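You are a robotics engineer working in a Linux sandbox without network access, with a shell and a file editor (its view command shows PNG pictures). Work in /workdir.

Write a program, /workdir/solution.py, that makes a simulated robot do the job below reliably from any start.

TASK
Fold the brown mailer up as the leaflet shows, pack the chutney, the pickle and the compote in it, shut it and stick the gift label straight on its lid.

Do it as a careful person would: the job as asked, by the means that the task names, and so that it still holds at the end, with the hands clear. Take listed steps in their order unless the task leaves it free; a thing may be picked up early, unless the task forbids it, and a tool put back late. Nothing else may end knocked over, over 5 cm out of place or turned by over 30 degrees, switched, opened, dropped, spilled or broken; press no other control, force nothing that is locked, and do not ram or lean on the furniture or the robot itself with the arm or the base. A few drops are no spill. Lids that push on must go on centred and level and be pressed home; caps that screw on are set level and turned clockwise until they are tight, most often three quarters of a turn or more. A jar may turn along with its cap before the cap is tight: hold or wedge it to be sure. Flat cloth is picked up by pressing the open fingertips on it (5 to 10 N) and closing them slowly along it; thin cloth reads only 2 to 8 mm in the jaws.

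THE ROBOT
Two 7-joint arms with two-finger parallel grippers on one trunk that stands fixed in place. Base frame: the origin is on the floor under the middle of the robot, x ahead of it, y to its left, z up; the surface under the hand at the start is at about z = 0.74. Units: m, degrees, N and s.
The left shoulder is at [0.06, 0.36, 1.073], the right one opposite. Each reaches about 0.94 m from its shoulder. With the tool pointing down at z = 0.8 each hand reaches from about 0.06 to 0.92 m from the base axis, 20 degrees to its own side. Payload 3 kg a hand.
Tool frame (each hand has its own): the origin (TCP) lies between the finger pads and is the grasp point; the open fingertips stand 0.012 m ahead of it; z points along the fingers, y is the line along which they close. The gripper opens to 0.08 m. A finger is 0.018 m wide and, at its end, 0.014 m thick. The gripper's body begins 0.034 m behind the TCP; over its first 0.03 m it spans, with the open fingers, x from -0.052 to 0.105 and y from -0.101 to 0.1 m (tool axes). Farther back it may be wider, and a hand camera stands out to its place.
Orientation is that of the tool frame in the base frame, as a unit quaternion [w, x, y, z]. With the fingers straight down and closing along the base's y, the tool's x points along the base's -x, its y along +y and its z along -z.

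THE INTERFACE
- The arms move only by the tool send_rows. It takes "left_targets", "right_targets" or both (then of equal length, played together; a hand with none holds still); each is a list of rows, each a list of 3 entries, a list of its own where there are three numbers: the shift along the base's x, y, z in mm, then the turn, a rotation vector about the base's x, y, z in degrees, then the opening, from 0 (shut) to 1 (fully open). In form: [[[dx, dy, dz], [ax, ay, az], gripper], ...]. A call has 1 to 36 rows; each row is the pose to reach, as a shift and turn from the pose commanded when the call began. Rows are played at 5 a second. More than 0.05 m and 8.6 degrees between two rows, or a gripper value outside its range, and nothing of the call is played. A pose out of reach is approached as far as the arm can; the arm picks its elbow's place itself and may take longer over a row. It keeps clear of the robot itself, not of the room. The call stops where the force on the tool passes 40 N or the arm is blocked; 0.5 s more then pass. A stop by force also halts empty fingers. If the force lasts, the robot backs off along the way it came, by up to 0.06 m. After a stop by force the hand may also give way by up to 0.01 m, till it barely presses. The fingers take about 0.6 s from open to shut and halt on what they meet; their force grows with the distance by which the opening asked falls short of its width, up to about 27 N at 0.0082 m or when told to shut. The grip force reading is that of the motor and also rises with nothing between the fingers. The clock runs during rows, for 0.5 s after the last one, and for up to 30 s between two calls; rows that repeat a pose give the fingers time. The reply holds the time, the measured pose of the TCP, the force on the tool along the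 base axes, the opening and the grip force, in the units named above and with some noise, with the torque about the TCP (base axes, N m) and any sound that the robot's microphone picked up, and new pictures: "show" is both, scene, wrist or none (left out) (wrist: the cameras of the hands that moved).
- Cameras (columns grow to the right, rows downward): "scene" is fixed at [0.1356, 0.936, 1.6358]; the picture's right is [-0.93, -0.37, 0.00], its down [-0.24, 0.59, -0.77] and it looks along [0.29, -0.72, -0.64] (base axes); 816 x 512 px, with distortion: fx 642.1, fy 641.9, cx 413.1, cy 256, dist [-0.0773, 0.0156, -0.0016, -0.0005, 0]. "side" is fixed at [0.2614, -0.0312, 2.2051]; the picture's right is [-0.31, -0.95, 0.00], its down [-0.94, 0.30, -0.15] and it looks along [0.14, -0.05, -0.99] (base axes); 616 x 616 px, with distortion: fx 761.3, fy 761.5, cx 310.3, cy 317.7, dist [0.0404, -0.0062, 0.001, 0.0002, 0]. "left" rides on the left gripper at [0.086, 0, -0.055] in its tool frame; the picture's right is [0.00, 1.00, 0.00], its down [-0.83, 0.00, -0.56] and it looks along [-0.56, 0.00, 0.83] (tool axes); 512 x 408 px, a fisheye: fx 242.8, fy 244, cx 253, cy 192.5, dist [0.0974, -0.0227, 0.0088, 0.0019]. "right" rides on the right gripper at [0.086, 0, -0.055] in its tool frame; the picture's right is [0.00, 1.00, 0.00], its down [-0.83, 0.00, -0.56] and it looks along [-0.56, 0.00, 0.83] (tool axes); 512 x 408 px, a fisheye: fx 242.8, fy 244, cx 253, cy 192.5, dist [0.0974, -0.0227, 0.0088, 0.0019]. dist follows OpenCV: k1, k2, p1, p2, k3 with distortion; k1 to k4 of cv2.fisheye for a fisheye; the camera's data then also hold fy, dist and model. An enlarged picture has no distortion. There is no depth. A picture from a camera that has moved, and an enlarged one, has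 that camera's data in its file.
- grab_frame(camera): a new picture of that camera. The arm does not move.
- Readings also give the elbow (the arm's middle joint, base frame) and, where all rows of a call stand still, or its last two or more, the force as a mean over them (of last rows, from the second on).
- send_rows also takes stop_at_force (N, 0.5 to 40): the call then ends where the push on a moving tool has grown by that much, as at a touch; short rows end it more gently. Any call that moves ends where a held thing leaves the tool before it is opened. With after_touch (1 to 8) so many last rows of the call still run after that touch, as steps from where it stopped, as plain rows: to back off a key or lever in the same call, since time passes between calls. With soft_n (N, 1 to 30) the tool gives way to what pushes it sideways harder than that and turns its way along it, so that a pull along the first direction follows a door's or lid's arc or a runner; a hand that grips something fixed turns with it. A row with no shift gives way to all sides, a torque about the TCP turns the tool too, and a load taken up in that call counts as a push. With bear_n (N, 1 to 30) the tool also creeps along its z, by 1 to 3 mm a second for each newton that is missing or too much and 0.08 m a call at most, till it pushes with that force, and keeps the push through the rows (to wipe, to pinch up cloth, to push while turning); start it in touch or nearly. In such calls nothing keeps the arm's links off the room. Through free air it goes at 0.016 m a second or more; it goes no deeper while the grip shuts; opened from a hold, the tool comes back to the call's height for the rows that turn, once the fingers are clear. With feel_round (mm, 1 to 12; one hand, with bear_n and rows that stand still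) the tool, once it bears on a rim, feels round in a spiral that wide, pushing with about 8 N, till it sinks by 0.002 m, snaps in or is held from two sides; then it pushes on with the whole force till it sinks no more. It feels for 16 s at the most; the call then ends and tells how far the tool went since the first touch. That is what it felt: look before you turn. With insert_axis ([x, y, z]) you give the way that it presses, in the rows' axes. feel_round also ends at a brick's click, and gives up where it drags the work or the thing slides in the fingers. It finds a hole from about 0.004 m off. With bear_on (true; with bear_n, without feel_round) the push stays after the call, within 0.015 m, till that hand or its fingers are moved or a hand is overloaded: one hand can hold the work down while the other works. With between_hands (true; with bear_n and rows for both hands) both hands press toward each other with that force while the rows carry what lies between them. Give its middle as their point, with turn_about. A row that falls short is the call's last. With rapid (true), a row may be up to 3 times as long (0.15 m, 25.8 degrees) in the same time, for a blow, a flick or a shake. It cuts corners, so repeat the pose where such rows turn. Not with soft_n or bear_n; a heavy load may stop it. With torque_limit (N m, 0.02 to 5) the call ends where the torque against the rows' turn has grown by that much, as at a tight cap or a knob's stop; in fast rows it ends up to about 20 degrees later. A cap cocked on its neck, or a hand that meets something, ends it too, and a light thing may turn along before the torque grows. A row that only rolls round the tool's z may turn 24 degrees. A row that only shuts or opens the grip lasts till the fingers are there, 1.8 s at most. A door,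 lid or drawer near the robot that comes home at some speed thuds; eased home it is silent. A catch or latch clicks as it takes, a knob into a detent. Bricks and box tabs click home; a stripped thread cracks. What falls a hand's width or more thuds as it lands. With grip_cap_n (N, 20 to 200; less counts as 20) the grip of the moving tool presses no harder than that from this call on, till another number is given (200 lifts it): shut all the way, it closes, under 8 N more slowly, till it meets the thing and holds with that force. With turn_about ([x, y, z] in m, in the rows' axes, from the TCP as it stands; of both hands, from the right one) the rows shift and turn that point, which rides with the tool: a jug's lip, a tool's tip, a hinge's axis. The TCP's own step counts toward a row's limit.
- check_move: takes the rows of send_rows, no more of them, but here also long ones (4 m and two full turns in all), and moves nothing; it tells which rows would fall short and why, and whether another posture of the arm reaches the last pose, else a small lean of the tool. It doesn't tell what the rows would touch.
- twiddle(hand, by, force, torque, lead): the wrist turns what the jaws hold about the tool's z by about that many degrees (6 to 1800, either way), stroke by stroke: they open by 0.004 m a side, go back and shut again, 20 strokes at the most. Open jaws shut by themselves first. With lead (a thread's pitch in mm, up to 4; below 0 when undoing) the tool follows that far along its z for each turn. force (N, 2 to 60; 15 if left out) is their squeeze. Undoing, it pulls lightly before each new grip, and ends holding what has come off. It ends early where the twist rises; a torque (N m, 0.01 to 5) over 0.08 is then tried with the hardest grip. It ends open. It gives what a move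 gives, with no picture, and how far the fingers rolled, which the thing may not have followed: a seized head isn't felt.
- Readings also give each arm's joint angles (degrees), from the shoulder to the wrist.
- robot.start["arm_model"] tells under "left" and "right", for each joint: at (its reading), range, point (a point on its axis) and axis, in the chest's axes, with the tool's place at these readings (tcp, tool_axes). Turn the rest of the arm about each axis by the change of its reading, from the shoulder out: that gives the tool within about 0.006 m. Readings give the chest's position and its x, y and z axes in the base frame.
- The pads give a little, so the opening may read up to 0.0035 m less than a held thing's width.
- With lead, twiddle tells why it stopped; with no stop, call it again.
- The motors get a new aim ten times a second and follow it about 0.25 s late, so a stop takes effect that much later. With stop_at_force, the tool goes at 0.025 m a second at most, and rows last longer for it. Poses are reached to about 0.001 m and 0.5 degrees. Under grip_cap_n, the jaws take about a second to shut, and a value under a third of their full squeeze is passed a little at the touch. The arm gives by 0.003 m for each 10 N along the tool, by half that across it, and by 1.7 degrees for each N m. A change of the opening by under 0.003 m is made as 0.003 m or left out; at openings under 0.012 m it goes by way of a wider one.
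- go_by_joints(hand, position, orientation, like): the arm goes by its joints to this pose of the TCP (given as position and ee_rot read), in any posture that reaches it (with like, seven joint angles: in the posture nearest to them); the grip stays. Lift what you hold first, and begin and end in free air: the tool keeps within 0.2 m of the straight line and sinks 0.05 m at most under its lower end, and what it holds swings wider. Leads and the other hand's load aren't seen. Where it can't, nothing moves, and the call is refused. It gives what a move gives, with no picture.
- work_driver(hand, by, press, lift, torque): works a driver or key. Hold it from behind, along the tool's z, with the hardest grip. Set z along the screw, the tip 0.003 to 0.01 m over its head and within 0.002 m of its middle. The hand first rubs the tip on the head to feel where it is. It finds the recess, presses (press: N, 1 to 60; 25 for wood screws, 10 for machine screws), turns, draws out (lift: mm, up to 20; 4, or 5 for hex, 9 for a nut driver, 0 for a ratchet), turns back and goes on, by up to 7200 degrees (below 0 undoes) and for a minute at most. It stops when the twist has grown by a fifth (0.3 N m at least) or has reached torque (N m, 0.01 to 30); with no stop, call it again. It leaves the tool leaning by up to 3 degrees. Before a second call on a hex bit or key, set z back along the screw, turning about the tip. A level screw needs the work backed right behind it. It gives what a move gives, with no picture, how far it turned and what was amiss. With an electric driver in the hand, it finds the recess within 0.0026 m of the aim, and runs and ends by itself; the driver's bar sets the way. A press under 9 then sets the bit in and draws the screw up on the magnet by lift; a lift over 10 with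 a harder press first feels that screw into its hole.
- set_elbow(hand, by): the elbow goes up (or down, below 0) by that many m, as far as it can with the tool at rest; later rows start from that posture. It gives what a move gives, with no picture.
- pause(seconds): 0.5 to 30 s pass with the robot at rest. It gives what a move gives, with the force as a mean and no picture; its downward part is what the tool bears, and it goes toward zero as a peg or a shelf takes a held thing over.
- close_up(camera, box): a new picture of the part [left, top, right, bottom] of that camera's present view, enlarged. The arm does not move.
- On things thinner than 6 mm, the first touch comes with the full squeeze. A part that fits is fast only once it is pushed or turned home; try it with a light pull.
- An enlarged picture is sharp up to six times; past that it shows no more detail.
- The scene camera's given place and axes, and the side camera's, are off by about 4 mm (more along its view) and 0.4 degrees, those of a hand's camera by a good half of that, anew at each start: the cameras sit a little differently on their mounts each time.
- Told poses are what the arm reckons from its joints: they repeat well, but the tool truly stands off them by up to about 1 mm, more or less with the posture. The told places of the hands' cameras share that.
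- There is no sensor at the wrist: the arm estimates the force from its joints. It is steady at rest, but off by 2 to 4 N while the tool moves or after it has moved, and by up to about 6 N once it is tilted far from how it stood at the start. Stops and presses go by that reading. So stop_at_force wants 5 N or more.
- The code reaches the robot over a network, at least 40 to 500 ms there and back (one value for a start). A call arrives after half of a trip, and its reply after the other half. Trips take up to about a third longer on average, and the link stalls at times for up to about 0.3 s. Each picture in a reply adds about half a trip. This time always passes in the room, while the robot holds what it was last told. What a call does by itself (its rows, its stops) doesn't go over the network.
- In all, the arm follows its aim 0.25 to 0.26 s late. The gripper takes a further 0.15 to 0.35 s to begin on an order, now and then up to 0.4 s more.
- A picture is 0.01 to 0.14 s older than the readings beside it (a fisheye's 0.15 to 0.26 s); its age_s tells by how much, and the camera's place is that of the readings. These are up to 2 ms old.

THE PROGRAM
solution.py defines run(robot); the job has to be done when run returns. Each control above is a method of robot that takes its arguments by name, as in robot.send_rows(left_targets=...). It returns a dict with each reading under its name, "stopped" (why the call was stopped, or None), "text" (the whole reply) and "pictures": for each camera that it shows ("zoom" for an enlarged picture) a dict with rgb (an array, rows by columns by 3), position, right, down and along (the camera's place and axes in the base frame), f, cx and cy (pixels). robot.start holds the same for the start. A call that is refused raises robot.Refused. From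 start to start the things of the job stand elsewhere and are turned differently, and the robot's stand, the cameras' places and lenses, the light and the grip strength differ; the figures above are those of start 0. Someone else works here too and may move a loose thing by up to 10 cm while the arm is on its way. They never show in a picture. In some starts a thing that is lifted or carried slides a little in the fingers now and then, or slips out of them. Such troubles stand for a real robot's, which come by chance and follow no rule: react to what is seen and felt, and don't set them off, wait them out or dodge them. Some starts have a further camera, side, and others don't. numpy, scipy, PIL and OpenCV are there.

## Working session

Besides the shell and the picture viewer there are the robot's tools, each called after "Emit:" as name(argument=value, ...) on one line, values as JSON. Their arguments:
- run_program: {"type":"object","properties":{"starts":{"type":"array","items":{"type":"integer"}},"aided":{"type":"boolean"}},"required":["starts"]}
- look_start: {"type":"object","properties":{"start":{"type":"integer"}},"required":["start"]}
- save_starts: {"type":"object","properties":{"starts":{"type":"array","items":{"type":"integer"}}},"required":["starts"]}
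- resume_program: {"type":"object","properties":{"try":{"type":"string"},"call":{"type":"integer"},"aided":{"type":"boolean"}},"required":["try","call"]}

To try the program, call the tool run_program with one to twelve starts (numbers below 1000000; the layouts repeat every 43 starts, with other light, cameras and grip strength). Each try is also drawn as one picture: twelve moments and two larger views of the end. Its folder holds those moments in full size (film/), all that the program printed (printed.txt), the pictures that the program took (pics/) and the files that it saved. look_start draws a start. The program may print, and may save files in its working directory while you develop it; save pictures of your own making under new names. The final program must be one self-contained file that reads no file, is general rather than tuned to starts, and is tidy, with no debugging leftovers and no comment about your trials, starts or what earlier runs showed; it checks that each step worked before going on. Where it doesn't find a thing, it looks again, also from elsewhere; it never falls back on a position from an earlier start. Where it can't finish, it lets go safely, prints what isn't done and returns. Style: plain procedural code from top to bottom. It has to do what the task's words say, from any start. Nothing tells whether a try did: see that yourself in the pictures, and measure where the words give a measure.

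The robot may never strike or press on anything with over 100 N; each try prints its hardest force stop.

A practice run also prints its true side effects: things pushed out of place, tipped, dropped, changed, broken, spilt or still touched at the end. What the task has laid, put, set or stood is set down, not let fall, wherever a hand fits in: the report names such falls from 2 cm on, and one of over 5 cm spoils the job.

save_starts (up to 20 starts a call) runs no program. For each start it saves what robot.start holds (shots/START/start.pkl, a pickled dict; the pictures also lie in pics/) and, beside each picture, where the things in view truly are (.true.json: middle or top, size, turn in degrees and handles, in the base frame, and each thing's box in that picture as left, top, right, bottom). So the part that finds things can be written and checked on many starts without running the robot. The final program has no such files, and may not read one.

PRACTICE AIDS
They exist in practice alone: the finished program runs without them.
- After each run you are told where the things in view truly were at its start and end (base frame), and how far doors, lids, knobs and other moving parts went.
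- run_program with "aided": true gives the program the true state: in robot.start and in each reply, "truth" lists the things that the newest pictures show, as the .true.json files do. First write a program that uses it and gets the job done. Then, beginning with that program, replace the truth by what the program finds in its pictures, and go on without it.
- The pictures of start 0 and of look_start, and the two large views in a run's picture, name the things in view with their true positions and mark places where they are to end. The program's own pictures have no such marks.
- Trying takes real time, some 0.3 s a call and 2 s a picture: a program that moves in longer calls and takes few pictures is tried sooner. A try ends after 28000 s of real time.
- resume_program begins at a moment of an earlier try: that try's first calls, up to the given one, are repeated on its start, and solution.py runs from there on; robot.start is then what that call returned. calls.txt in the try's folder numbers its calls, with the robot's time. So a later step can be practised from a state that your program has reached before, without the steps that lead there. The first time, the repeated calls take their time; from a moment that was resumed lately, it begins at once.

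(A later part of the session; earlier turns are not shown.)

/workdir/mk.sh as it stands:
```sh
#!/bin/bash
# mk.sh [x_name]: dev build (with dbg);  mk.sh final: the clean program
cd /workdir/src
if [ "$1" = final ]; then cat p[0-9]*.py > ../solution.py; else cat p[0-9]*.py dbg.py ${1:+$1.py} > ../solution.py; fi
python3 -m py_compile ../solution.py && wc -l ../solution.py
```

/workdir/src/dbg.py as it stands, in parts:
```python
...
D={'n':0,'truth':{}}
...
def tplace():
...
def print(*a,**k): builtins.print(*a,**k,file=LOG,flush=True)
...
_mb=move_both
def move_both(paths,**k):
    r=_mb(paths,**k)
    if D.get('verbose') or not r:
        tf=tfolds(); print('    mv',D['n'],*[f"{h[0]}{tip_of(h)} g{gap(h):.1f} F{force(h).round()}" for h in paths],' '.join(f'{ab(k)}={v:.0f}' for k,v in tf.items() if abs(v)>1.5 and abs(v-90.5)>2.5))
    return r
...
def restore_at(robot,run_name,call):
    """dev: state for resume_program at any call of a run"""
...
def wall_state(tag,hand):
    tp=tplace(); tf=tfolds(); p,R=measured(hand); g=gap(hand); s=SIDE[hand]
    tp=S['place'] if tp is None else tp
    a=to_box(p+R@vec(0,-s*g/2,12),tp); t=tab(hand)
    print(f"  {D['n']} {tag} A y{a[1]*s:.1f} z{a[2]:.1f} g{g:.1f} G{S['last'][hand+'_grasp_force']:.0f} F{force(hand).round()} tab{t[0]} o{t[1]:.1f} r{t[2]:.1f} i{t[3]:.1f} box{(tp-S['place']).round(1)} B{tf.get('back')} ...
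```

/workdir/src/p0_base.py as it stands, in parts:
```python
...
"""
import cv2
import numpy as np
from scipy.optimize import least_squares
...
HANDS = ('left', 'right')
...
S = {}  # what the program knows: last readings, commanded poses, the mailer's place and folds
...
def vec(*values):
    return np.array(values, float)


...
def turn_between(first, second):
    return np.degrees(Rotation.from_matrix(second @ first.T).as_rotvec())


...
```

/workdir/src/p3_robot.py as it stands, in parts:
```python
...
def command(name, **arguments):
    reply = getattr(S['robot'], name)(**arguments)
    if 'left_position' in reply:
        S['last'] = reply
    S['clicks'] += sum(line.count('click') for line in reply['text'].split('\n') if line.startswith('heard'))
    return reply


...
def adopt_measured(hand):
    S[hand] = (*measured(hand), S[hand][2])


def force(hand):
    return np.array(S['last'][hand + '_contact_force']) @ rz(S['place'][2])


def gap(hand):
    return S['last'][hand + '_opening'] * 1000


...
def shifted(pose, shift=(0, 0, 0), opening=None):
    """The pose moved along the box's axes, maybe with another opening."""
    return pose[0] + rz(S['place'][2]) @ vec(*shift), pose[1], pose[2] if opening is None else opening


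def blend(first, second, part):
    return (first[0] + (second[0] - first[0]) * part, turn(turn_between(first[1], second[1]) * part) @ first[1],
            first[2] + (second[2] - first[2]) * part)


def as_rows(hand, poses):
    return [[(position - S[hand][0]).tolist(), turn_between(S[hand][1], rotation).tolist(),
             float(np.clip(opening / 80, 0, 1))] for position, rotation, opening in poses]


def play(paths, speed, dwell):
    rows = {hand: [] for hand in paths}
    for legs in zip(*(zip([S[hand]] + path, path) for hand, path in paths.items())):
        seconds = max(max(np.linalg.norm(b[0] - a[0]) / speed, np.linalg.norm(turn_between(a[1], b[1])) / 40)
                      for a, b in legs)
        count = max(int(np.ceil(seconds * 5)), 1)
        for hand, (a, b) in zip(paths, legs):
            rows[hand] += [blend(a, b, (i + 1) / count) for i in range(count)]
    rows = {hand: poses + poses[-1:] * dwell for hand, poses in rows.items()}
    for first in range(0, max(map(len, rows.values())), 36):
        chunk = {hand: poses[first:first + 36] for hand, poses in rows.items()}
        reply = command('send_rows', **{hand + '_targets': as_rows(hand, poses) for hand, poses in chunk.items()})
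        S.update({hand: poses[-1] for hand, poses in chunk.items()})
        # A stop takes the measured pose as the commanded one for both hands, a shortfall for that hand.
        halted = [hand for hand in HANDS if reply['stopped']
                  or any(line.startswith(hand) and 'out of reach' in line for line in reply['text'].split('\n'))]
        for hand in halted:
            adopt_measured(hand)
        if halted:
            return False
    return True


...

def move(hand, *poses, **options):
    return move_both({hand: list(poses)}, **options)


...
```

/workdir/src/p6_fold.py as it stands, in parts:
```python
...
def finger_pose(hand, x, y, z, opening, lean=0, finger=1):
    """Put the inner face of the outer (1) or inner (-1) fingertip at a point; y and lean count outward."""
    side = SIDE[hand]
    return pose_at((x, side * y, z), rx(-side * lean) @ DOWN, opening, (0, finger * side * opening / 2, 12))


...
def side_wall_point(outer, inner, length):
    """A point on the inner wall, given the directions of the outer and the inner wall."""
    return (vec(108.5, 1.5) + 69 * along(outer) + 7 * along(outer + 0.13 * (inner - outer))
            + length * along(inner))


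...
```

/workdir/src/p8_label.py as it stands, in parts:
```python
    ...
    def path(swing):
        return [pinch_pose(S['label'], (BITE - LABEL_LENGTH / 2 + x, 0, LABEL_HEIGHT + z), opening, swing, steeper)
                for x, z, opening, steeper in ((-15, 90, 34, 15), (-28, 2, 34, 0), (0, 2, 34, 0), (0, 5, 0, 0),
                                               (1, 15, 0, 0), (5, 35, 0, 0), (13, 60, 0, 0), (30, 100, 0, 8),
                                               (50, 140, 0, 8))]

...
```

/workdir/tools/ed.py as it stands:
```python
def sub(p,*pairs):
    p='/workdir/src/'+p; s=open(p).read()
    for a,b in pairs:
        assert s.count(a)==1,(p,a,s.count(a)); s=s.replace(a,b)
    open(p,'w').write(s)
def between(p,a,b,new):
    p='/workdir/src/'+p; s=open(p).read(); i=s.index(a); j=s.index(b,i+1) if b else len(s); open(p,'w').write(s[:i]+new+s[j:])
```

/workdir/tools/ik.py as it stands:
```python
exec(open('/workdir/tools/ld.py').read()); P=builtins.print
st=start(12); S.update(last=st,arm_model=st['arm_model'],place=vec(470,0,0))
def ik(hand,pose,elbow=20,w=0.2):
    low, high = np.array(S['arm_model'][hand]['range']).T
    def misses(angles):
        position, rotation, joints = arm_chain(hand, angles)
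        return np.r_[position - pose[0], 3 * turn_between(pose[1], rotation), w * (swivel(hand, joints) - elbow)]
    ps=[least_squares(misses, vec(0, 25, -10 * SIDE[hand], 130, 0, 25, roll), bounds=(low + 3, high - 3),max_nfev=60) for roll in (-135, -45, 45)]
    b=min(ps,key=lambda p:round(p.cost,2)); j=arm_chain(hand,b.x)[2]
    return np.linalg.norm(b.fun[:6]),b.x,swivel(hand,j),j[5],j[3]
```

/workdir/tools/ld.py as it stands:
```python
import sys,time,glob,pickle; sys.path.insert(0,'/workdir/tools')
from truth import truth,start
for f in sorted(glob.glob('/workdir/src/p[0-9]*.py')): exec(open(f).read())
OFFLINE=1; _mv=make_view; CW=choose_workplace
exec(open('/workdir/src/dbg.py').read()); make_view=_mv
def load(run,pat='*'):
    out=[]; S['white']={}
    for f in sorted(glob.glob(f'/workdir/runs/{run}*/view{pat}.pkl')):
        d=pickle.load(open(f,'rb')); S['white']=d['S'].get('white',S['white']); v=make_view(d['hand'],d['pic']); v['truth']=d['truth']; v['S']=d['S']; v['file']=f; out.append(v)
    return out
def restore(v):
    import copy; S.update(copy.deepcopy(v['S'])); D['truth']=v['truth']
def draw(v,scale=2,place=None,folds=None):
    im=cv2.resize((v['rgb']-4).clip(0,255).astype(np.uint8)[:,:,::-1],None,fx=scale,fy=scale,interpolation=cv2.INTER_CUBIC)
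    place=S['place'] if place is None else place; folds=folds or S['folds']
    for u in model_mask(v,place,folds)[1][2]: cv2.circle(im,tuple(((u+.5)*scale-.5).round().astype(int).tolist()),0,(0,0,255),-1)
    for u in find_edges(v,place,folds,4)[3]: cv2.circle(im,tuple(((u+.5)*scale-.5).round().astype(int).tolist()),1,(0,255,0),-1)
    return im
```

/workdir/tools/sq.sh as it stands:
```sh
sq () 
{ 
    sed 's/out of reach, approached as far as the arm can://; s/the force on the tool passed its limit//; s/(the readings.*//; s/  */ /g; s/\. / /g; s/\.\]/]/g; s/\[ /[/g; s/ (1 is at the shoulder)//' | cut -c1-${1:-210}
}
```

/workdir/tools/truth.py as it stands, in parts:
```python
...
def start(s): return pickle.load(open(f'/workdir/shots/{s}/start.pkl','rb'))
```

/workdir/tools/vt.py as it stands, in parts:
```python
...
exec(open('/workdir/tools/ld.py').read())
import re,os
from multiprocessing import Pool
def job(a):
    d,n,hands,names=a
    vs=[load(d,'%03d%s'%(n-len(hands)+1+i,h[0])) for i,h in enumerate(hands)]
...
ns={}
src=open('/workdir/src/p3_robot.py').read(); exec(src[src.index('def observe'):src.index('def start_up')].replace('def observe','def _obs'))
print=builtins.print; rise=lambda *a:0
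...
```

```bash
cd /workdir && cat > /tmp/a.py <<'E'
exec(open('/workdir/tools/ik.py').read())
st=start(20); S.update(last=st,arm_model=st['arm_model'],place=vec(430,200,1.8))
P(np.array(S['arm_model']['right']['range']).T, np.array(S['arm_model']['right']['at']))
P(np.round(S['arm_model']['right']['axis'],2)); P(np.round(S['arm_model']['right']['point'],3))
for lean in (-10,0):
  for sw in (-20,0,20,40,60,84):
    p=finger_pose('right',0,*side_wall_point(64,90-lean,44),0,lean,0)
    r=ik('right',p,sw); P(lean,sw,round(r[0],1),r[1].round(),round(r[2]),r[4].round())
E
python3 /tmp/a.py
```

```text
[[-164.  -99. -164.    6. -164.  -33. -209.]
 [ 164.   99.  164.  174.  164.  179.  119.]] [23.9 24.2  5.5 88.3 -2.4 67.7 29.8]
[[ 0.   0.   1. ]
 [-0.4  0.9  0. ]
 [ 0.4  0.2  0.9]
 [-0.5  0.9  0. ]
 [ 0.8  0.5 -0.4]
 [-0.5  0.9  0. ]
 [-0.   0.  -1. ]]
[[ 0.1 -0.4  0. ]
 [ 0.1 -0.4  0. ]
 [ 0.2 -0.3  0.3]
 [ 0.2 -0.3  0.3]
 [ 0.6 -0.1  0.2]
 [ 0.6 -0.1  0.2]
 [ 0.7 -0.   0.1]]
-10 -20 0.0 [ 90.  31. -41. 117.  18.  48.  37.] -20 [ 114. -143. 1311.]
-10 0 0.0 [ 50.  24.   0. 117.  -9.  47.  55.] 0 [ 190. -203. 1329.]
-10 20 0.0 [ 11.  31.  41. 116. -34.  53.  72.] 20 [ 263. -264. 1311.]
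-10 40 0.0 [ -6.  46.  63. 113. -54.  65.  83.] 40 [ 321. -315. 1265.]
-10 60 0.0 [-14.  63.  76. 112. -69.  78.  89.] 60 [ 362. -351. 1198.]
-10 84 0.0 [-17.  84.  88. 111. -85.  96.  92.] 84 [ 385. -371. 1103.]
0 -20 0.0 [ 94.  29. -45. 123.  32.  40.  25.] -20 [ 106. -154. 1322.]
0 0 0.0 [ 48.  20.   0. 125.  -0.  35.  46.] 0 [ 185. -221. 1341.]
0 20 0.0 [  3.  29.  45. 123. -32.  40.  68.] 20 [ 260. -291. 1322.]
0 40 0.0 [-15.  45.  65. 121. -55.  52.  82.] 40 [ 319. -350. 1272.]
0 60 0.0 [-22.  63.  77. 119. -71.  66.  88.] 60 [ 359. -393. 1201.]
0 84 0.0 [-25.  85.  88. 118. -86.  85.  92.] 84 [ 381. -417. 1100.]
```

```bash
cd /workdir && cat > /tmp/a.py <<'E'
import pickle,glob,numpy as np
for r in (20,2,31,6,41):
  for i in range(2,9):
    d=pickle.load(open(f'/workdir/runs/076_start{r}/stage{i}.pkl','rb')); l=d['S']['last']
    print(r,i,np.round(l['left_joint angles']).astype(int),np.round(l['right_joint angles']).astype(int),np.round(d['S']['place']))
E
python3 /tmp/a.py
```

```text
20 2 [-66 -44  78 158  60  53 -40] [ 48  12   0 130   0  38  50] [417. 192.  -1.]
20 3 [ -33   22   31  155   43   10 -137] [ 20  10  29 138  -9  33  57] [420. 193.  -1.]
20 4 [-130   42  101  161  -61   48   25] [ -9  49  46 126 110  42   1] [418. 194.   1.]
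20 5 [-35 -13  20 165   9  27 -23] [119 -17 -81 146 -27  39  59] [420. 198.   2.]
20 6 [-33 -12  18 164   8  27 -21] [ 145  -15 -109  144  -26   34   54] [423. 195.   2.]
20 7 [-12  17  52 132 -22  39  56] [ 60 -20 -59 156 -29  39  26] [474.  25.   0.]
20 8 [-43  -5  64 154   9  29  14] [-79  99  80 124 164 -31 -88] [463.  25.   1.]
2 2 [  2 -11  12 160   4  30  11] [ 60   8 -18 136   5  36  37] [431. 126.   2.]
2 3 [ -27   24   36  154   48    4 -129] [  2   6  39 145  -6  31  44] [434. 125.   2.]
2 4 [-39 -17  40 166  22  28 -18] [ 78  48 -47 135 131 100  26] [430. 124.   2.]
2 5 [ 16 -15 -25 167 -14  27   6] [ 98 -18 -71 151 -28  39  49] [433. 128.   3.]
2 6 [ 19 -14 -28 165 -14  28   6] [117 -48 -92 146 -65  56  70] [433. 124.   2.]
2 7 [ 54  10 -14 134   4  36  38] [ 82 -51 -80 152 -62  61  50] [471.  33.   0.]
2 8 [-46  -6  67 154  12  29  10] [-79  99  79 125 163 -29 -88] [463.  34.  -2.]
31 2 [ 22  -4   0 152   0  31  21] [ 42   4  -7 143   1  34  34] [450.  57.  -1.]
31 3 [   8   24   14  146   66   12 -134] [-58  10  89 151 -19  31  48] [453.  55.  -0.]
31 4 [ 18 -10 -14 163  -6  27  11] [ 67  47 -47 136 122 103  22] [451.  58.   2.]
31 5 [ 76 -36 -81 158 -56  44  47] [ 88 -22 -70 152 -33  40  43] [454.  60.   4.]
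31 6 [ 74 -35 -80 159 -55  43  46] [107 -46 -91 147 -63  54  62] [454.  64.   3.]
31 7 [ 141  -47 -100  130  -58   58   79] [ 82 -50 -79 152 -61  60  50] [470.  35.   0.]
31 8 [-48  -8  69 154  15  29   7] [-79  99  79 126 164 -29 -88] [468.  39.  -0.]
6 2 [  6  -2  -3 150   0  32   3] [ 34  19   8 121  -4  40  46] [491. 181.  -1.]
6 3 [ -10   25   11  142   46   19 -135] [ 15  16  28 130 -13  36  52] [494. 182.  -0.]
6 4 [ -3  -2 -10 153  -1  29 -12] [ -3  48  36 117 101  48  14] [493. 184.   1.]
6 5 [ 35  -2 -48 153  -3  28 -10] [-40  19  73 136 -28  42  53] [495. 189.   2.]
6 6 [ 37  -3 -51 153  -4  29  -8] [ 53  12 -20 135   7  34  25] [496. 187.   2.]
6 7 [ 24  10  15 134  -5  36  44] [ 40 -14 -36 157 -14  36  16] [472.  27.   0.]
6 8 [-40  -4  60 153   7  29  14] [-78  99  80 123 163 -33 -88] [466.  28.  -2.]
41 2 [ 11   0   9 148   0  32  20] [ 34   7  -1 138   0  35  33] [477.  58.  -0.]
41 3 [ -18   29   32  146   25    6 -104] [-30   7  61 146 -12  31  40] [481.  56.   0.]
41 4 [-29  -6  36 158   8  28   0] [-32  50  49 131  83  43  12] [476.  58.   1.]
41 5 [ 23  -5 -19 156  -3  28   7] [ 90 -18 -73 150 -28  39  40] [478.  60.   1.]
41 6 [ 25  -5 -21 156  -4  28   8] [108 -41 -93 146 -59  50  59] [478.  58.   0.]
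41 7 [ 47  12  -8 130   2  37  37] [ 84 -44 -82 149 -57  56  46] [493.  27.   0.]
41 8 [-32   1  49 150  -1  30  18] [-77  99  80 123 163 -28 -88] [485.  29.  -1.]
```

```bash
cd /workdir
cat > src/x_latch.py <<'E'
def run(robot):
    restore_at(robot,'076_start2',313); hand=D['wall']='right'
    S['place']=tplace()+(0,-2.7,0)
    def astride(y, z, opening):
        return finger_pose(hand, 0, y, z, opening, finger=0)
    wall_state('start',hand)
    move(hand, astride(100, 34, 22), astride(102, 34, 18), astride(104, 34, 14), speed=15, dwell=3)
    move(hand, astride(105, 34, 60), dwell=2)
    S['unloaded'][hand] = force(hand)[2]
    move(hand, astride(121, 33, 60), speed=25)
    move(hand, astride(121, 28, 58), speed=25)
    move(hand, astride(119, 24, 56), speed=25)
    move(hand, astride(117, 21, 50), speed=25)
    for opening in (44, 38, 34, 30, 26, 22, 18):
        move(hand, astride(117, 21, opening), dwell=2)
        if gap(hand) > opening + 1.2 or S['clicks']>1: break
    for z in (20,19,18,17,16):
        move(hand, astride(117, z, opening), dwell=1)
        if S['clicks']>1: break
    for y in (116,115,114,113):
        if S['clicks']>1: break
        move(hand, astride(y, z, opening), dwell=1)
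E
./mk.sh x_latch
```

```text
1557 ../solution.py
```

Emit:
resume_program(try="076_start2", call=313, aided=true)

```text
start 2: the program ran to its end; ended at 516 s after 9 calls; force stops 2, the hardest at 40 N; side effects: jam box right inner is still touched; jam box left inner is still touched; jam box right roll is still touched; picture: runs/077_start2/film.png
truly, at the start (base frame, m): brown mailer middle [0.429, 0.069, 0.741], turned -71.0 degrees; chutney middle [0.397, 0.364, 0.762], turned 167.0 degrees; brown mailer inside top [0.433, 0.07, 0.743], turned -71.0 degrees; pickle middle [0.693, 0.316, 0.762], turned -119.0 degrees; compote middle [0.548, 0.376, 0.762], turned -82.0 degrees; gift label middle [0.435, -0.367, 0.815], turned -70.0 degrees; brown mailer right outer wall middle [0.477, -0.066, 0.741], turned to 0.0 degrees (shut 90.0, open 0.0); brown mailer right wall top middle [0.49, -0.102, 0.741], turned to 0.0 degrees (shut 90.0, open 0.0); brown mailer right inner wall middle [0.502, -0.137, 0.741], turned to 0.0 degrees (shut 90.0, open 0.0); brown mailer right back ear middle [0.568, -0.025, 0.741], turned to 0.0 degrees (shut 90.0, open 0.0); brown mailer right front ear middle [0.38, -0.092, 0.741], turned to -0.0 degrees (shut 90.0, open 0.0); brown mailer left back ear middle [0.478, 0.229, 0.741], turned to 0.0 degrees (shut 90.0, open 0.0); brown mailer left inner wall middle [0.357, 0.275, 0.741], turned to 0.0 degrees (shut 90.0, open 0.0); brown mailer left wall top middle [0.369, 0.239, 0.741], turned to 0.0 degrees (shut 90.0, open 0.0); brown mailer left outer wall middle [0.382, 0.204, 0.741], turned to 0.0 degrees (shut 90.0, open 0.0); brown mailer back wall middle [0.525, 0.103, 0.741], turned to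 -0.0 degrees (shut 90.0, open 0.0)
truly, at the end (base frame, m): brown mailer middle [0.434, 0.125, 0.741], turned -87.0 degrees; chutney middle [0.508, 0.52, 0.762], turned 170.0 degrees; brown mailer inside top [0.438, 0.125, 0.743], turned -87.0 degrees; pickle middle [0.599, 0.549, 0.762], turned -88.0 degrees; compote middle [0.583, 0.46, 0.762], turned -82.0 degrees; gift label middle [0.435, -0.367, 0.815], turned -70.0 degrees; brown mailer right outer wall middle [0.439, 0.016, 0.776], turned to 89.0 degrees (shut 90.0, open 0.0); brown mailer right inner wall middle [0.438, 0.031, 0.78], turned to 96.2 degrees (shut 90.0, open 0.0); brown mailer left outer wall middle [0.428, 0.233, 0.776], turned to 89.6 degrees (shut 90.0, open 0.0); brown mailer right wall top middle [0.439, 0.019, 0.812], turned to 69.7 degrees (shut 90.0, open 0.0); brown mailer right back ear middle [0.475, 0.022, 0.775], turned to 89.5 degrees (shut 90.0, open 0.0); brown mailer left inner wall middle [0.428, 0.227, 0.777], turned to 92.7 degrees (shut 90.0, open 0.0); brown mailer right front ear middle [0.402, 0.018, 0.775], turned to 89.5 degrees (shut 90.0, open 0.0); brown mailer left front ear middle [0.392, 0.228, 0.775], turned to 89.6 degrees (shut 90.0, open 0.0); brown mailer left back ear middle [0.465, 0.232, 0.775], turned to 89.6 degrees (shut 90.0, open 0.0); brown mailer left wall top middle [0.428, 0.23, 0.811], turned to 87.7 degrees (shut 90.0, open 0.0)
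truly, parts that move: brown mailer right outer wall turns from 90 (shut) to 0 (open) degrees: 0 at the start, 0 to 90.4 on the way, 89 at the end; brown mailer right wall top turns from 90 (shut) to 0 (open) degrees: 0 at the start, -2.6 to 69.7 on the way, 69.7 at the end; brown mailer right inner wall turns from 90 (shut) to 0 (open) degrees: 0 at the start, 0 to 140 on the way, 96.2 at the end; brown mailer right back ear turns from 90 (shut) to 0 (open) degrees: 0 at the start, 0 to 172 on the way, 89.5 at the end; brown mailer right front ear turns from 90 (shut) to 0 (open) degrees: -0 at the start, -0 to 172 on the way, 89.5 at the end; brown mailer left back ear turns from 90 (shut) to 0 (open) degrees: 0 at the start, 0 to 172 on the way, 89.6 at the end; brown mailer left inner wall turns from 90 (shut) to 0 (open) degrees: 0 at the start, 0 to 140.5 on the way, 92.7 at the end; brown mailer left wall top turns from 90 (shut) to 0 (open) degrees: 0 at the start, -0.2 to 89.2 on the way, 87.7 at the end
```

```bash
cd /workdir; . tools/sq.sh; cat runs/077_start2/log.txt | sq 200; cat runs/077_start2/printed.txt | tail -20
```

```text
 314 start A y82.2 z33.9 g29.5 G0 F[-0 2 3] tab[74.4 15.8] o90.4 r11.9 i140.0 box[0 2.7 0 ] BNone FNone ears 90.0 90.0 H[-1 1 14]
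 STOP 315 stopped in row 3 (left hand): at 40 N 
 mv 315 r[0.9 -96.7 32.8] g24.4 F[-1 -0 1] rr=18 ri=138
```

```bash
cd /workdir && ls -la runs/077_start2 | head -20; cat runs/077_start2/log.txt | cut -c1-220; cat runs/077_start2/printed.txt | tail; tail -12 runs/077_start2/calls.txt; ls runs | tail -3
```

```text
total 1564
drwxr-xr-x  3 agent agent    4096 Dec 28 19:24 .
drwxr-xr-x 95 agent agent    4096 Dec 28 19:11 ..
-rw-r--r--  1 agent agent    6790 Jan  1  1970 calls.txt
drwxr-xr-x  2 agent agent    4096 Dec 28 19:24 film
-rw-r--r--  1 agent agent 1502883 Jan  1  1970 film.png
-rw-r--r--  1 agent agent     321 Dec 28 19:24 log.txt
-rw-r--r--  1 agent agent       0 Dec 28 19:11 printed.txt
-rw-r--r--  1 agent agent   72211 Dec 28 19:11 solution.py
  314 start A y82.2 z33.9 g29.5 G0 F[-0.  2.  3.] tab[74.4 15.8] o90.4 r11.9 i140.0 box[0.  2.7 0. ] BNone FNone ears 90.0 90.0 H[-1.  1. 14.]
  STOP 315 stopped in row 3 (left hand): the force on the tool passed its limit at 40 N (the readings are from 
    mv 315 r[  0.9 -96.7  32.8] g24.4 F[-1. -0.  1.] rr=18 ri=138
311 498.1 s send_rows
312 502.3 s send_rows
313 504.1 s send_rows
314 505.3 s pause
315 506.4 s send_rows
316 507.7 s send_rows
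317 509.1 s send_rows
318 510.4 s send_rows
319 511.7 s send_rows
320 513.0 s send_rows
321 514.5 s send_rows
322 515.5 s send_rows
076_start41
076_start6
077_start2
```

```bash
cd /workdir
python3 - <<'E'
exec(open('/workdir/tools/ed.py').read())
sub('x_latch.py',("    wall_state('start',hand)\n","    wall_state('start',hand)\n    move('left', shifted(S['left'], (0, -4, 9)), speed=20)\n"))
E
./mk.sh x_latch
```

```text
1558 ../solution.py
```

Emit:
resume_program(try="076_start2", call=313, aided=true)

```text
start 2: the program ran to its end; ended at 520 s after 11 calls; force stops 1, the hardest at 40 N; side effects: jam box right inner is still touched; jam box left inner is still touched; jam box right roll is still touched; picture: runs/078_start2/film.png
truly, at the start (base frame, m): brown mailer middle [0.429, 0.069, 0.741], turned -71.0 degrees; chutney middle [0.397, 0.364, 0.762], turned 167.0 degrees; brown mailer inside top [0.433, 0.07, 0.743], turned -71.0 degrees; pickle middle [0.693, 0.316, 0.762], turned -119.0 degrees; compote middle [0.548, 0.376, 0.762], turned -82.0 degrees; gift label middle [0.435, -0.367, 0.815], turned -70.0 degrees; brown mailer right outer wall middle [0.477, -0.066, 0.741], turned to 0.0 degrees (shut 90.0, open 0.0); brown mailer right wall top middle [0.49, -0.102, 0.741], turned to 0.0 degrees (shut 90.0, open 0.0); brown mailer right inner wall middle [0.502, -0.137, 0.741], turned to 0.0 degrees (shut 90.0, open 0.0); brown mailer right back ear middle [0.568, -0.025, 0.741], turned to 0.0 degrees (shut 90.0, open 0.0); brown mailer right front ear middle [0.38, -0.092, 0.741], turned to -0.0 degrees (shut 90.0, open 0.0); brown mailer left back ear middle [0.478, 0.229, 0.741], turned to 0.0 degrees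 (shut 90.0, open 0.0); brown mailer left inner wall middle [0.357, 0.275, 0.741], turned to 0.0 degrees (shut 90.0, open 0.0); brown mailer left wall top middle [0.369, 0.239, 0.741], turned to 0.0 degrees (shut 90.0, open 0.0); brown mailer left outer wall middle [0.382, 0.204, 0.741], turned to 0.0 degrees (shut 90.0, open 0.0); brown mailer back wall middle [0.525, 0.103, 0.741], turned to -0.0 degrees (shut 90.0, open 0.0)
truly, at the end (base frame, m): brown mailer middle [0.433, 0.125, 0.742], turned -87.0 degrees; chutney middle [0.508, 0.52, 0.762], turned 170.0 degrees; brown mailer inside top [0.437, 0.125, 0.743], turned -87.0 degrees; pickle middle [0.599, 0.549, 0.762], turned -88.0 degrees; compote middle [0.583, 0.46, 0.762], turned -82.0 degrees; gift label middle [0.435, -0.367, 0.815], turned -70.0 degrees; brown mailer right outer wall middle [0.439, 0.016, 0.776], turned to 89.1 degrees (shut 90.0, open 0.0); brown mailer right inner wall middle [0.438, 0.03, 0.778], turned to 83.6 degrees (shut 90.0, open 0.0); brown mailer left outer wall middle [0.427, 0.233, 0.776], turned to 89.6 degrees (shut 90.0, open 0.0); brown mailer right wall top middle [0.438, 0.019, 0.811], turned to 83.0 degrees (shut 90.0, open 0.0); brown mailer right back ear middle [0.475, 0.022, 0.775], turned to 89.5 degrees (shut 90.0, open 0.0); brown mailer left inner wall middle [0.427, 0.226, 0.777], turned to 91.6 degrees (shut 90.0, open 0.0); brown mailer right front ear middle [0.402, 0.018, 0.775], turned to 89.5 degrees (shut 90.0, open 0.0); brown mailer left back ear middle [0.463, 0.232, 0.775], turned to 89.6 degrees (shut 90.0, open 0.0); brown mailer left front ear middle [0.39, 0.227, 0.775], turned to 89.6 degrees (shut 90.0, open 0.0); brown mailer left wall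 top middle [0.427, 0.23, 0.811], turned to 87.9 degrees (shut 90.0, open 0.0)
truly, parts that move: brown mailer right outer wall turns from 90 (shut) to 0 (open) degrees: 0 at the start, 0 to 90.5 on the way, 89.1 at the end; brown mailer right wall top turns from 90 (shut) to 0 (open) degrees: 0 at the start, 0 to 83 on the way, 83 at the end; brown mailer right inner wall turns from 90 (shut) to 0 (open) degrees: 0 at the start, 0 to 140.5 on the way, 83.6 at the end; brown mailer right back ear turns from 90 (shut) to 0 (open) degrees: 0 at the start, 0 to 90.2 on the way, 89.5 at the end; brown mailer right front ear turns from 90 (shut) to 0 (open) degrees: -0 at the start, -0 to 90.2 on the way, 89.5 at the end; brown mailer left back ear turns from 90 (shut) to 0 (open) degrees: 0 at the start, 0 to 89.6 on the way, 89.6 at the end; brown mailer left inner wall turns from 90 (shut) to 0 (open) degrees: 0 at the start, 0 to 91.6 on the way, 91.6 at the end; brown mailer left wall top turns from 90 (shut) to 0 (open) degrees: 0 at the start, 0 to 88.9 on the way, 87.9 at the end
```

```bash
cd /workdir; . tools/sq.sh; cat $(ls -d runs/* | tail -1)/log.txt | sq 200
```

```text
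 314 start A y82.1 z33.9 g29.5 G0 F[-0 2 3] tab[74.4 15.8] o90.4 r11.9 i140.0 box[0 2.7 0 ] B89.7 FNone ears 90.0 90.0 H[-1 1 14]
 STOP 315 stopped in row 3 (left hand): at 40 N 
 mv 316 l[-0.2 132.1 19.2] g80.1 F[2 0 3] rr=12 ri=140
```

```bash
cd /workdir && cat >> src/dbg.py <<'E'
_mb2=move_both
def move_both(paths,*a,**k):
    r=_mb2(paths,*a,**k)
    if D.get('wall'): wall_state('',D['wall'])
    return r
E
python3 - <<'E'
exec(open('/workdir/tools/ed.py').read())
between('p3_robot.py','def play(','def move(hand',
'''def timed(paths, speed):
    """Each hand's poses at five a second along its path."""
    rows = {hand: [] for hand in paths}
    for legs in zip(*(zip([S[hand]] + path, path) for hand, path in paths.items())):
        seconds = max(max(np.linalg.norm(b[0] - a[0]) / speed, np.linalg.norm(turn_between(a[1], b[1])) / 40)
                      for a, b in legs)
        count = max(int(np.ceil(seconds * 5 - 1e-6)), 1)
        for hand, (a, b) in zip(paths, legs):
            rows[hand] += [blend(a, b, (i + 1) / count) for i in range(count)]
    return rows


def play(rows):
    """Send the rows. If they are cut short, gives the hand at fault and the rows that are left."""
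    while any(rows.values()):
        chunk = {hand: poses[:36] for hand, poses in rows.items()}
        reply = command('send_rows', **{hand + '_targets': as_rows(hand, poses) for hand, poses in chunk.items()})
        S.update({hand: poses[-1] for hand, poses in chunk.items()})
        if reply['stopped']:  # the measured pose then counts as the commanded one, for both hands
            for hand in HANDS:
                adopt_measured(hand)
            stop = re.search(r'row (\\d+) \\((left|right) hand\\)', reply['stopped'])
            row, hand = (int(stop[1]), stop[2]) if stop else (1, next(iter(rows)))
            return hand, {hand: poses[row - 1:] for hand, poses in rows.items()}
        short = re.findall(r'^(left|right).*out of reach', reply['text'], re.MULTILINE)
        for hand in short:
            adopt_measured(hand)
        if short:
            return short[0], {}
        rows = {hand: poses[36:] for hand, poses in rows.items()}
    return None, {}


def move_both(paths, speed=150, dwell=0):
    """Play equally long lists of poses, one list a hand. True unless a moving hand stopped or fell short.

    A jolt on the hand that rests on the work stops both and slackens its hold; both are then taken up again.
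    """
    resting = {hand: S[hand] for hand in HANDS if hand not in paths}
    paths = {hand: path + path[-1:] * dwell for hand, path in paths.items()}
    for _ in range(3):
        at_fault, paths = play(timed(paths, speed))
        for hand, pose in resting.items():
            if np.linalg.norm(S[hand][0] - pose[0]) > 1.5:
                play(timed({hand: [pose]}, 15))
        if at_fault not in resting:
            break
    return at_fault is None


''')
sub('p0_base.py',("import cv2\n","import re\n\nimport cv2\n"))
sub('dbg.py',("def move_both(paths,**k):\n    r=_mb(paths,**k)","def move_both(paths,*a,**k):\n    r=_mb(paths,*a,**k)"))
E
grep -h "STOP" runs/07[26]*/log.txt | sed 's/STOP [0-9]*//; s/row [0-9]*/row N/; s/at [0-9]* N/at N/' | sort | uniq -c
./mk.sh x_latch
```

```text
      2    stopped in row N (left hand): the force on the tool passed its limit at N (the readings are from
     26    stopped in row N (left hand): the force on the tool passed its limit at N (the readings are from 
      2    stopped in row N (left hand): the held thing left the tool; the commanded pose is now the measured o
      2    stopped in row N (right hand): the force on the tool passed its limit at N (the readings are fro
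     10    stopped in row N (right hand): the force on the tool passed its limit at N (the readings are from
1582 ../solution.py
```

Emit:
resume_program(try="076_start2", call=313, aided=true)

```text
start 2: the program ran to its end; ended at 520 s after 11 calls; force stops 1, the hardest at 40 N; side effects: jam box right inner is still touched; jam box left inner is still touched; jam box right roll is still touched; picture: runs/079_start2/film.png
truly, at the start (base frame, m): brown mailer middle [0.429, 0.069, 0.741], turned -71.0 degrees; chutney middle [0.397, 0.364, 0.762], turned 167.0 degrees; brown mailer inside top [0.433, 0.07, 0.743], turned -71.0 degrees; pickle middle [0.693, 0.316, 0.762], turned -119.0 degrees; compote middle [0.548, 0.376, 0.762], turned -82.0 degrees; gift label middle [0.435, -0.367, 0.815], turned -70.0 degrees; brown mailer right outer wall middle [0.477, -0.066, 0.741], turned to 0.0 degrees (shut 90.0, open 0.0); brown mailer right wall top middle [0.49, -0.102, 0.741], turned to 0.0 degrees (shut 90.0, open 0.0); brown mailer right inner wall middle [0.502, -0.137, 0.741], turned to 0.0 degrees (shut 90.0, open 0.0); brown mailer right back ear middle [0.568, -0.025, 0.741], turned to 0.0 degrees (shut 90.0, open 0.0); brown mailer right front ear middle [0.38, -0.092, 0.741], turned to -0.0 degrees (shut 90.0, open 0.0); brown mailer left back ear middle [0.478, 0.229, 0.741], turned to 0.0 degrees (shut 90.0, open 0.0); brown mailer left inner wall middle [0.357, 0.275, 0.741], turned to 0.0 degrees (shut 90.0, open 0.0); brown mailer left wall top middle [0.369, 0.239, 0.741], turned to 0.0 degrees (shut 90.0, open 0.0); brown mailer left outer wall middle [0.382, 0.204, 0.741], turned to 0.0 degrees (shut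 90.0, open 0.0); brown mailer back wall middle [0.525, 0.103, 0.741], turned to -0.0 degrees (shut 90.0, open 0.0)
truly, at the end (base frame, m): brown mailer middle [0.433, 0.124, 0.742], turned -87.0 degrees; chutney middle [0.508, 0.52, 0.762], turned 170.0 degrees; brown mailer inside top [0.437, 0.125, 0.743], turned -87.0 degrees; pickle middle [0.599, 0.549, 0.762], turned -88.0 degrees; compote middle [0.583, 0.46, 0.762], turned -82.0 degrees; gift label middle [0.435, -0.367, 0.815], turned -70.0 degrees; brown mailer right outer wall middle [0.438, 0.016, 0.776], turned to 89.1 degrees (shut 90.0, open 0.0); brown mailer right inner wall middle [0.438, 0.03, 0.778], turned to 81.2 degrees (shut 90.0, open 0.0); brown mailer left outer wall middle [0.427, 0.233, 0.776], turned to 89.6 degrees (shut 90.0, open 0.0); brown mailer right wall top middle [0.438, 0.019, 0.811], turned to 85.4 degrees (shut 90.0, open 0.0); brown mailer right back ear middle [0.475, 0.021, 0.775], turned to 89.5 degrees (shut 90.0, open 0.0); brown mailer left inner wall middle [0.427, 0.226, 0.777], turned to 91.8 degrees (shut 90.0, open 0.0); brown mailer right front ear middle [0.401, 0.017, 0.775], turned to 89.5 degrees (shut 90.0, open 0.0); brown mailer left back ear middle [0.463, 0.231, 0.775], turned to 89.6 degrees (shut 90.0, open 0.0); brown mailer left front ear middle [0.39, 0.227, 0.775], turned to 89.6 degrees (shut 90.0, open 0.0); brown mailer left wall top middle [0.427, 0.229, 0.811], turned to 87.8 degrees (shut 90.0, open 0.0)
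truly, parts that move: brown mailer right outer wall turns from 90 (shut) to 0 (open) degrees: 0 at the start, 0 to 90.5 on the way, 89.1 at the end; brown mailer right wall top turns from 90 (shut) to 0 (open) degrees: 0 at the start, 0 to 85.4 on the way, 85.4 at the end; brown mailer right inner wall turns from 90 (shut) to 0 (open) degrees: 0 at the start, 0 to 140.5 on the way, 81.2 at the end; brown mailer right back ear turns from 90 (shut) to 0 (open) degrees: 0 at the start, 0 to 90.2 on the way, 89.5 at the end; brown mailer right front ear turns from 90 (shut) to 0 (open) degrees: -0 at the start, -0 to 90.2 on the way, 89.5 at the end; brown mailer left back ear turns from 90 (shut) to 0 (open) degrees: 0 at the start, 0 to 89.6 on the way, 89.6 at the end; brown mailer left inner wall turns from 90 (shut) to 0 (open) degrees: 0 at the start, 0 to 91.8 on the way, 91.8 at the end; brown mailer left wall top turns from 90 (shut) to 0 (open) degrees: 0 at the start, 0 to 88.9 on the way, 87.8 at the end
```

```bash
cd /workdir; . tools/sq.sh; cat $(ls -d runs/* | tail -1)/log.txt | sq 200
```

```text
 314 start A y82.1 z33.9 g29.5 G0 F[-1 2 3] tab[74.4 15.8] o90.4 r11.9 i140.0 box[0 2.7 0 ] B89.7 FNone ears 90.0 90.0 H[-1 1 14]
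 STOP 315 stopped in row 3 (left hand): at 40 N 
 mv 316 l[-0.2 132.1 19.2] g80.1 F[2 0 3] rr=12 ri=140
 316 A y81.6 z35.1 g27.5 G5 F[-1 -1 -2] tab[74.4 15.8] o90.4 r11.8 i140.1 box[0.7 1.7 -0 ] B89.7 FNone ears 90.0 90.0 H[2 0 3]
 317 A y91.9 z34.4 g16.9 G12 F[-2 2 -2] tab[87.5 8.8] o90.5 r34.4 i131.3 box[-0.5 -3.2 -0.2] B89.7 FNone ears 90.2 90.2 H[2 -0 2]
 318 A y70.3 z34.9 g60.5 G0 F[-2 2 -1] tab[63.6 24.6] o87.6 r21.4 i119.9 box[-0.7 -3.4 0.2] B89.6 FNone ears 89.4 89.4 H[2 -1 2]
 319 A y85.3 z33.9 g60.7 G1 F[1 4 -1] tab[79.6 12.4] o90.4 r22.6 i135.2 box[-1.3 -4.2 0 ] BNone FNone ears 90.0 90.0 H[2 -2 3]
 320 A y86.6 z31.2 g58.1 G0 F[-0 2 6] tab[81.1 11.6] o90.4 r25.6 i133.8 box[-1.3 -4.2 0 ] BNone FNone ears 90.0 90.0 H[2 -2 2]
 321 A y86.5 z30.8 g55.0 G0 F[-1 -3 14] tab[81.6 10.8] o90.4 r31.7 i128.7 box[-1.3 -3.9 0 ] BNone FNone ears 90.0 90.0 H[2 -1 2]
 322 A y86.3 z29.0 g50.2 G0 F[0 -1 18] tab[81.6 8 ] o90.3 r57.7 i104.6 box[-1 -3.9 0 ] BNone FNone ears 90.1 90.1 H[2 -2 2]
 323 A y89.4 z26.3 g44.2 G0 F[0 -1 15] tab[85.7 4.1] o89.1 r84.5 i82.1 box[-1 -3.9 0 ] BNone FNone ears 89.5 89.6 H[2 -2 2]
 324 A y89.3 z26.3 g44.2 G0 F[1 1 15] tab[85.7 4 ] o89.1 r85.4 i81.2 box[-1 -3.9 0 ] BNone FNone ears 89.5 89.5 H[2 -2 3]
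```

```bash
cd /workdir && cat > src/x_latch.py <<'E'
def run(robot):
    restore_at(robot,'076_start2',313); hand=D['wall']='right'; S['clicks']=0
    S['place']=tplace()+(0,-2.7,0)
    def astride(y, z, opening):
        return finger_pose(hand, 0, y, z, opening, finger=0)
    wall_state('start',hand)
    move('left', shifted(S['left'], (0, -4, 9)), speed=20)
    move(hand, astride(100, 34, 22), astride(102, 34, 18), astride(104, 34, 14), speed=15, dwell=3)
    move(hand, astride(105, 34, 60), dwell=2)
    S['unloaded'][hand] = force(hand)[2]
    move(hand, astride(121, 33, 60), speed=25)
    move(hand, astride(121, 28, 58), speed=25)
    move(hand, astride(119, 24, 56), speed=25)
    move(hand, astride(117, 21, 50), speed=25)
    for opening in (44, 38, 34, 30, 26, 22, 18):
        move(hand, astride(117, 21, opening), dwell=2)
        if gap(hand) > opening + 1.2 or S['clicks']>1: break
    for z in (20,19,18,17,16):
        if S['clicks']>1: break
        move(hand, astride(117, z, opening), dwell=1)
    for y in (116,115,114,113):
        if S['clicks']>1: break
        move(hand, astride(y, z, opening), dwell=1)
E
./mk.sh x_latch
```

```text
1582 ../solution.py
```

Emit:
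resume_program(try="076_start2", call=313, aided=true)

```text
start 2: the program ran to its end; ended at 536 s after 24 calls; force stops 1, the hardest at 40 N; side effects: jam box right inner is still touched; jam box left inner is still touched; jam box right roll is still touched; picture: runs/080_start2/film.png
truly, at the start (base frame, m): brown mailer middle [0.429, 0.069, 0.741], turned -71.0 degrees; chutney middle [0.397, 0.364, 0.762], turned 167.0 degrees; brown mailer inside top [0.433, 0.07, 0.743], turned -71.0 degrees; pickle middle [0.693, 0.316, 0.762], turned -119.0 degrees; compote middle [0.548, 0.376, 0.762], turned -82.0 degrees; gift label middle [0.435, -0.367, 0.815], turned -70.0 degrees; brown mailer right outer wall middle [0.477, -0.066, 0.741], turned to 0.0 degrees (shut 90.0, open 0.0); brown mailer right wall top middle [0.49, -0.102, 0.741], turned to 0.0 degrees (shut 90.0, open 0.0); brown mailer right inner wall middle [0.502, -0.137, 0.741], turned to 0.0 degrees (shut 90.0, open 0.0); brown mailer right back ear middle [0.568, -0.025, 0.741], turned to 0.0 degrees (shut 90.0, open 0.0); brown mailer right front ear middle [0.38, -0.092, 0.741], turned to -0.0 degrees (shut 90.0, open 0.0); brown mailer left back ear middle [0.478, 0.229, 0.741], turned to 0.0 degrees (shut 90.0, open 0.0); brown mailer left inner wall middle [0.357, 0.275, 0.741], turned to 0.0 degrees (shut 90.0, open 0.0); brown mailer left wall top middle [0.369, 0.239, 0.741], turned to 0.0 degrees (shut 90.0, open 0.0); brown mailer left outer wall middle [0.382, 0.204, 0.741], turned to 0.0 degrees (shut 90.0, open 0.0); brown mailer back wall middle [0.525, 0.103, 0.741], turned to -0.0 degrees (shut 90.0, open 0.0)
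truly, at the end (base frame, m): brown mailer middle [0.433, 0.124, 0.741], turned -87.0 degrees; chutney middle [0.508, 0.52, 0.762], turned 170.0 degrees; brown mailer inside top [0.437, 0.124, 0.743], turned -87.0 degrees; pickle middle [0.599, 0.549, 0.762], turned -88.0 degrees; compote middle [0.583, 0.46, 0.762], turned -82.0 degrees; gift label middle [0.435, -0.367, 0.815], turned -70.0 degrees; brown mailer right outer wall middle [0.439, 0.016, 0.776], turned to 90.4 degrees (shut 90.0, open 0.0); brown mailer right inner wall middle [0.438, 0.025, 0.779], turned to 106.0 degrees (shut 90.0, open 0.0); brown mailer left outer wall middle [0.427, 0.232, 0.776], turned to 89.6 degrees (shut 90.0, open 0.0); brown mailer right wall top middle [0.438, 0.019, 0.812], turned to 69.4 degrees (shut 90.0, open 0.0); brown mailer right back ear middle [0.475, 0.021, 0.775], turned to 90.1 degrees (shut 90.0, open 0.0); brown mailer left inner wall middle [0.427, 0.225, 0.777], turned to 92.5 degrees (shut 90.0, open 0.0); brown mailer right front ear middle [0.402, 0.017, 0.775], turned to 90.1 degrees (shut 90.0, open 0.0); brown mailer left back ear middle [0.463, 0.231, 0.775], turned to 89.6 degrees (shut 90.0, open 0.0); brown mailer left front ear middle [0.39, 0.227, 0.775], turned to 89.6 degrees (shut 90.0, open 0.0); brown mailer left wall top middle [0.427, 0.229, 0.811], turned to 87.9 degrees (shut 90.0, open 0.0)
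truly, parts that move: brown mailer right outer wall turns from 90 (shut) to 0 (open) degrees: 0 at the start, 0 to 90.5 on the way, 90.4 at the end; brown mailer right wall top turns from 90 (shut) to 0 (open) degrees: 0 at the start, 0 to 78.4 on the way, 69.4 at the end; brown mailer right inner wall turns from 90 (shut) to 0 (open) degrees: 0 at the start, 0 to 140.5 on the way, 106 at the end; brown mailer right back ear turns from 90 (shut) to 0 (open) degrees: 0 at the start, 0 to 90.2 on the way, 90.1 at the end; brown mailer right front ear turns from 90 (shut) to 0 (open) degrees: -0 at the start, -0 to 90.2 on the way, 90.1 at the end; brown mailer left back ear turns from 90 (shut) to 0 (open) degrees: 0 at the start, 0 to 89.6 on the way, 89.6 at the end; brown mailer left inner wall turns from 90 (shut) to 0 (open) degrees: 0 at the start, 0 to 92.5 on the way, 92.5 at the end; brown mailer left wall top turns from 90 (shut) to 0 (open) degrees: 0 at the start, 0 to 88.9 on the way, 87.9 at the end
```

```bash
cd /workdir; . tools/sq.sh; cat $(ls -d runs/* | tail -1)/log.txt | sq 200 | sed 's/BNone//; s/FNone//' | tail -n +8
```

```text
 320 A y86.5 z31.2 g58.1 G0 F[-0 2 6] tab[81.1 11.6] o90.4 r25.6 i133.8 box[-0.6 -4.2 0.3]   ears 90.0 90.0 H[2 -2 2]
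 321 A y86.3 z30.7 g55.0 G0 F[-1 -3 14] tab[81.4 10.8] o90.4 r32.4 i127.9 box[-0.6 -3.9 0.3]   ears 90.0 90.1 H[2 -2 2]
 322 A y86.4 z28.6 g50.2 G1 F[-0 -1 16] tab[81.7 7.4] o90.3 r62.1 i100.5 box[-0.6 -3.9 0.3]   ears 90.1 90.1 H[2 -1 2]
 323 A y89.4 z27.4 g44.0 G0 F[0 -1 14] tab[85.8 5 ] o89.4 r75.7 i90.8 box[-0.6 -3.9 0.3]   ears 90.1 90.1 H[2 -1 2]
 324 A y91.6 z27.1 g38.7 G2 F[0 1 13] tab[88.5 4 ] o89.7 r78.4 i90.5 box[-0.6 -3.9 0.3]   ears 89.6 89.6 H[2 -2 2]
 325 A y92.2 z27.3 g35.0 G3 F[0 1 13] tab[89.9 3.9] o90.3 r75.1 i94.9 box[-0.6 -3.9 0.3]   ears 90.0 90.0 H[2 -2 2]
 326 A y94.5 z27.5 g30.8 G2 F[-0 0 13] tab[92.7 3.9] o89.4 r74.0 i98.3 box[-0.6 -3.9 0.3]   ears 89.6 89.6 H[2 -2 2]
 327 A y95.6 z27.7 g26.8 G4 F[0 2 12] tab[94.3 3.8] o89.5 r72.2 i101.4 box[-0.6 -4.2 0.3]   ears 89.6 89.6 H[2 -2 2]
 328 A y97.3 z27.8 g23.3 G4 F[2 5 12] tab[96.2 3.8] o89.6 r70.6 i104.5 box[-0.6 -4.2 0.3]   ears 89.6 89.6 H[2 -3 2]
 329 A y97.2 z27.8 g23.1 G4 F[-1 3 14] tab[96.3 3.8] o89.6 r70.6 i104.6 box[-0.6 -4.2 0.3]   ears 89.6 89.6 H[3 -3 2]
 330 A y97.2 z27.8 g23.1 G4 F[-1 2 17] tab[96.3 3.8] o89.6 r70.6 i104.6 box[-0.6 -4.2 0.3]   ears 89.6 89.6 H[3 -3 2]
 331 A y97.2 z27.8 g23.1 G4 F[1 3 19] tab[96.4 3.8] o89.6 r70.6 i104.7 box[-0.6 -4.2 0.3]   ears 89.6 89.6 H[3 -3 2]
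 332 A y97.3 z27.8 g22.9 G3 F[0 2 21] tab[96.4 3.8] o89.6 r70.6 i104.7 box[-0.6 -4.2 0.3]   ears 89.6 89.6 H[3 -3 2]
 333 A y97.3 z27.8 g22.9 G2 F[0 1 24] tab[96.5 3.8] o89.6 r70.6 i104.8 box[-0.6 -4.2 0.3]   ears 89.6 89.6 H[3 -3 2]
 334 A y97.2 z27.8 g22.4 G1 F[-2 -2 25] tab[96.6 3.7] o90.0 r70.0 i105.4 box[-0.6 -4.2 0.3]   ears 89.6 89.6 H[3 -3 2]
 335 A y97.1 z27.8 g22.2 G1 F[-3 -3 25] tab[96.4 3.8] o90.3 r69.5 i105.8 box[-0.6 -4.2 0.3]   ears 89.9 89.9 H[3 -3 2]
 336 A y97.1 z27.8 g22.0 G2 F[-3 -5 25] tab[96.6 3.7] o90.4 r69.4 i106.0 box[-0.6 -4.2 0.3]   ears 90.0 90.0 H[3 -3 2]
 337 A y96.9 z27.8 g22.0 G1 F[-2 -8 26] tab[96.6 3.7] o90.4 r69.4 i106.0 box[-0.7 -4.4 0.2] B89.6  ears 90.1 90.1 H[3 -3 2]
```

```bash
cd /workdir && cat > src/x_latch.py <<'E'
def run(robot):
    restore_at(robot,'076_start2',313); hand=D['wall']='right'; S['clicks']=0
    S['place']=tplace()+(0,-2.7,0)
    def astride(y, z, opening):
        return finger_pose(hand, 0, y, z, opening, finger=0)
    move('left', shifted(S['left'], (0, -4, 9)), speed=20)
    move(hand, astride(99, 34, 22), astride(100, 34, 18), astride(101, 34, 14), speed=15, dwell=3)
    move(hand, astride(105, 34, 60), dwell=2)
    S['unloaded'][hand] = force(hand)[2]
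    move(hand, astride(119, 33, 60), astride(119, 28, 58), astride(117, 24, 56), astride(115, 21, 50), speed=25)
    for opening in (42, 34, 28, 24, 20, 16):
        move(hand, astride(115, 21, opening), dwell=2)
        if gap(hand) > opening + 2.2 or S['clicks']>1: break
    move(hand, astride(115, 21, opening+3.5), dwell=2)
    for z in (19,17,15,14):
        if S['clicks']>1: break
        move(hand, astride(115, z, opening+3.5), dwell=1)
    for o in (7,10.5):
        if S['clicks']>1: break
        move(hand, astride(115, z, opening+o), dwell=2)
E
./mk.sh x_latch
```

```text
1579 ../solution.py
```

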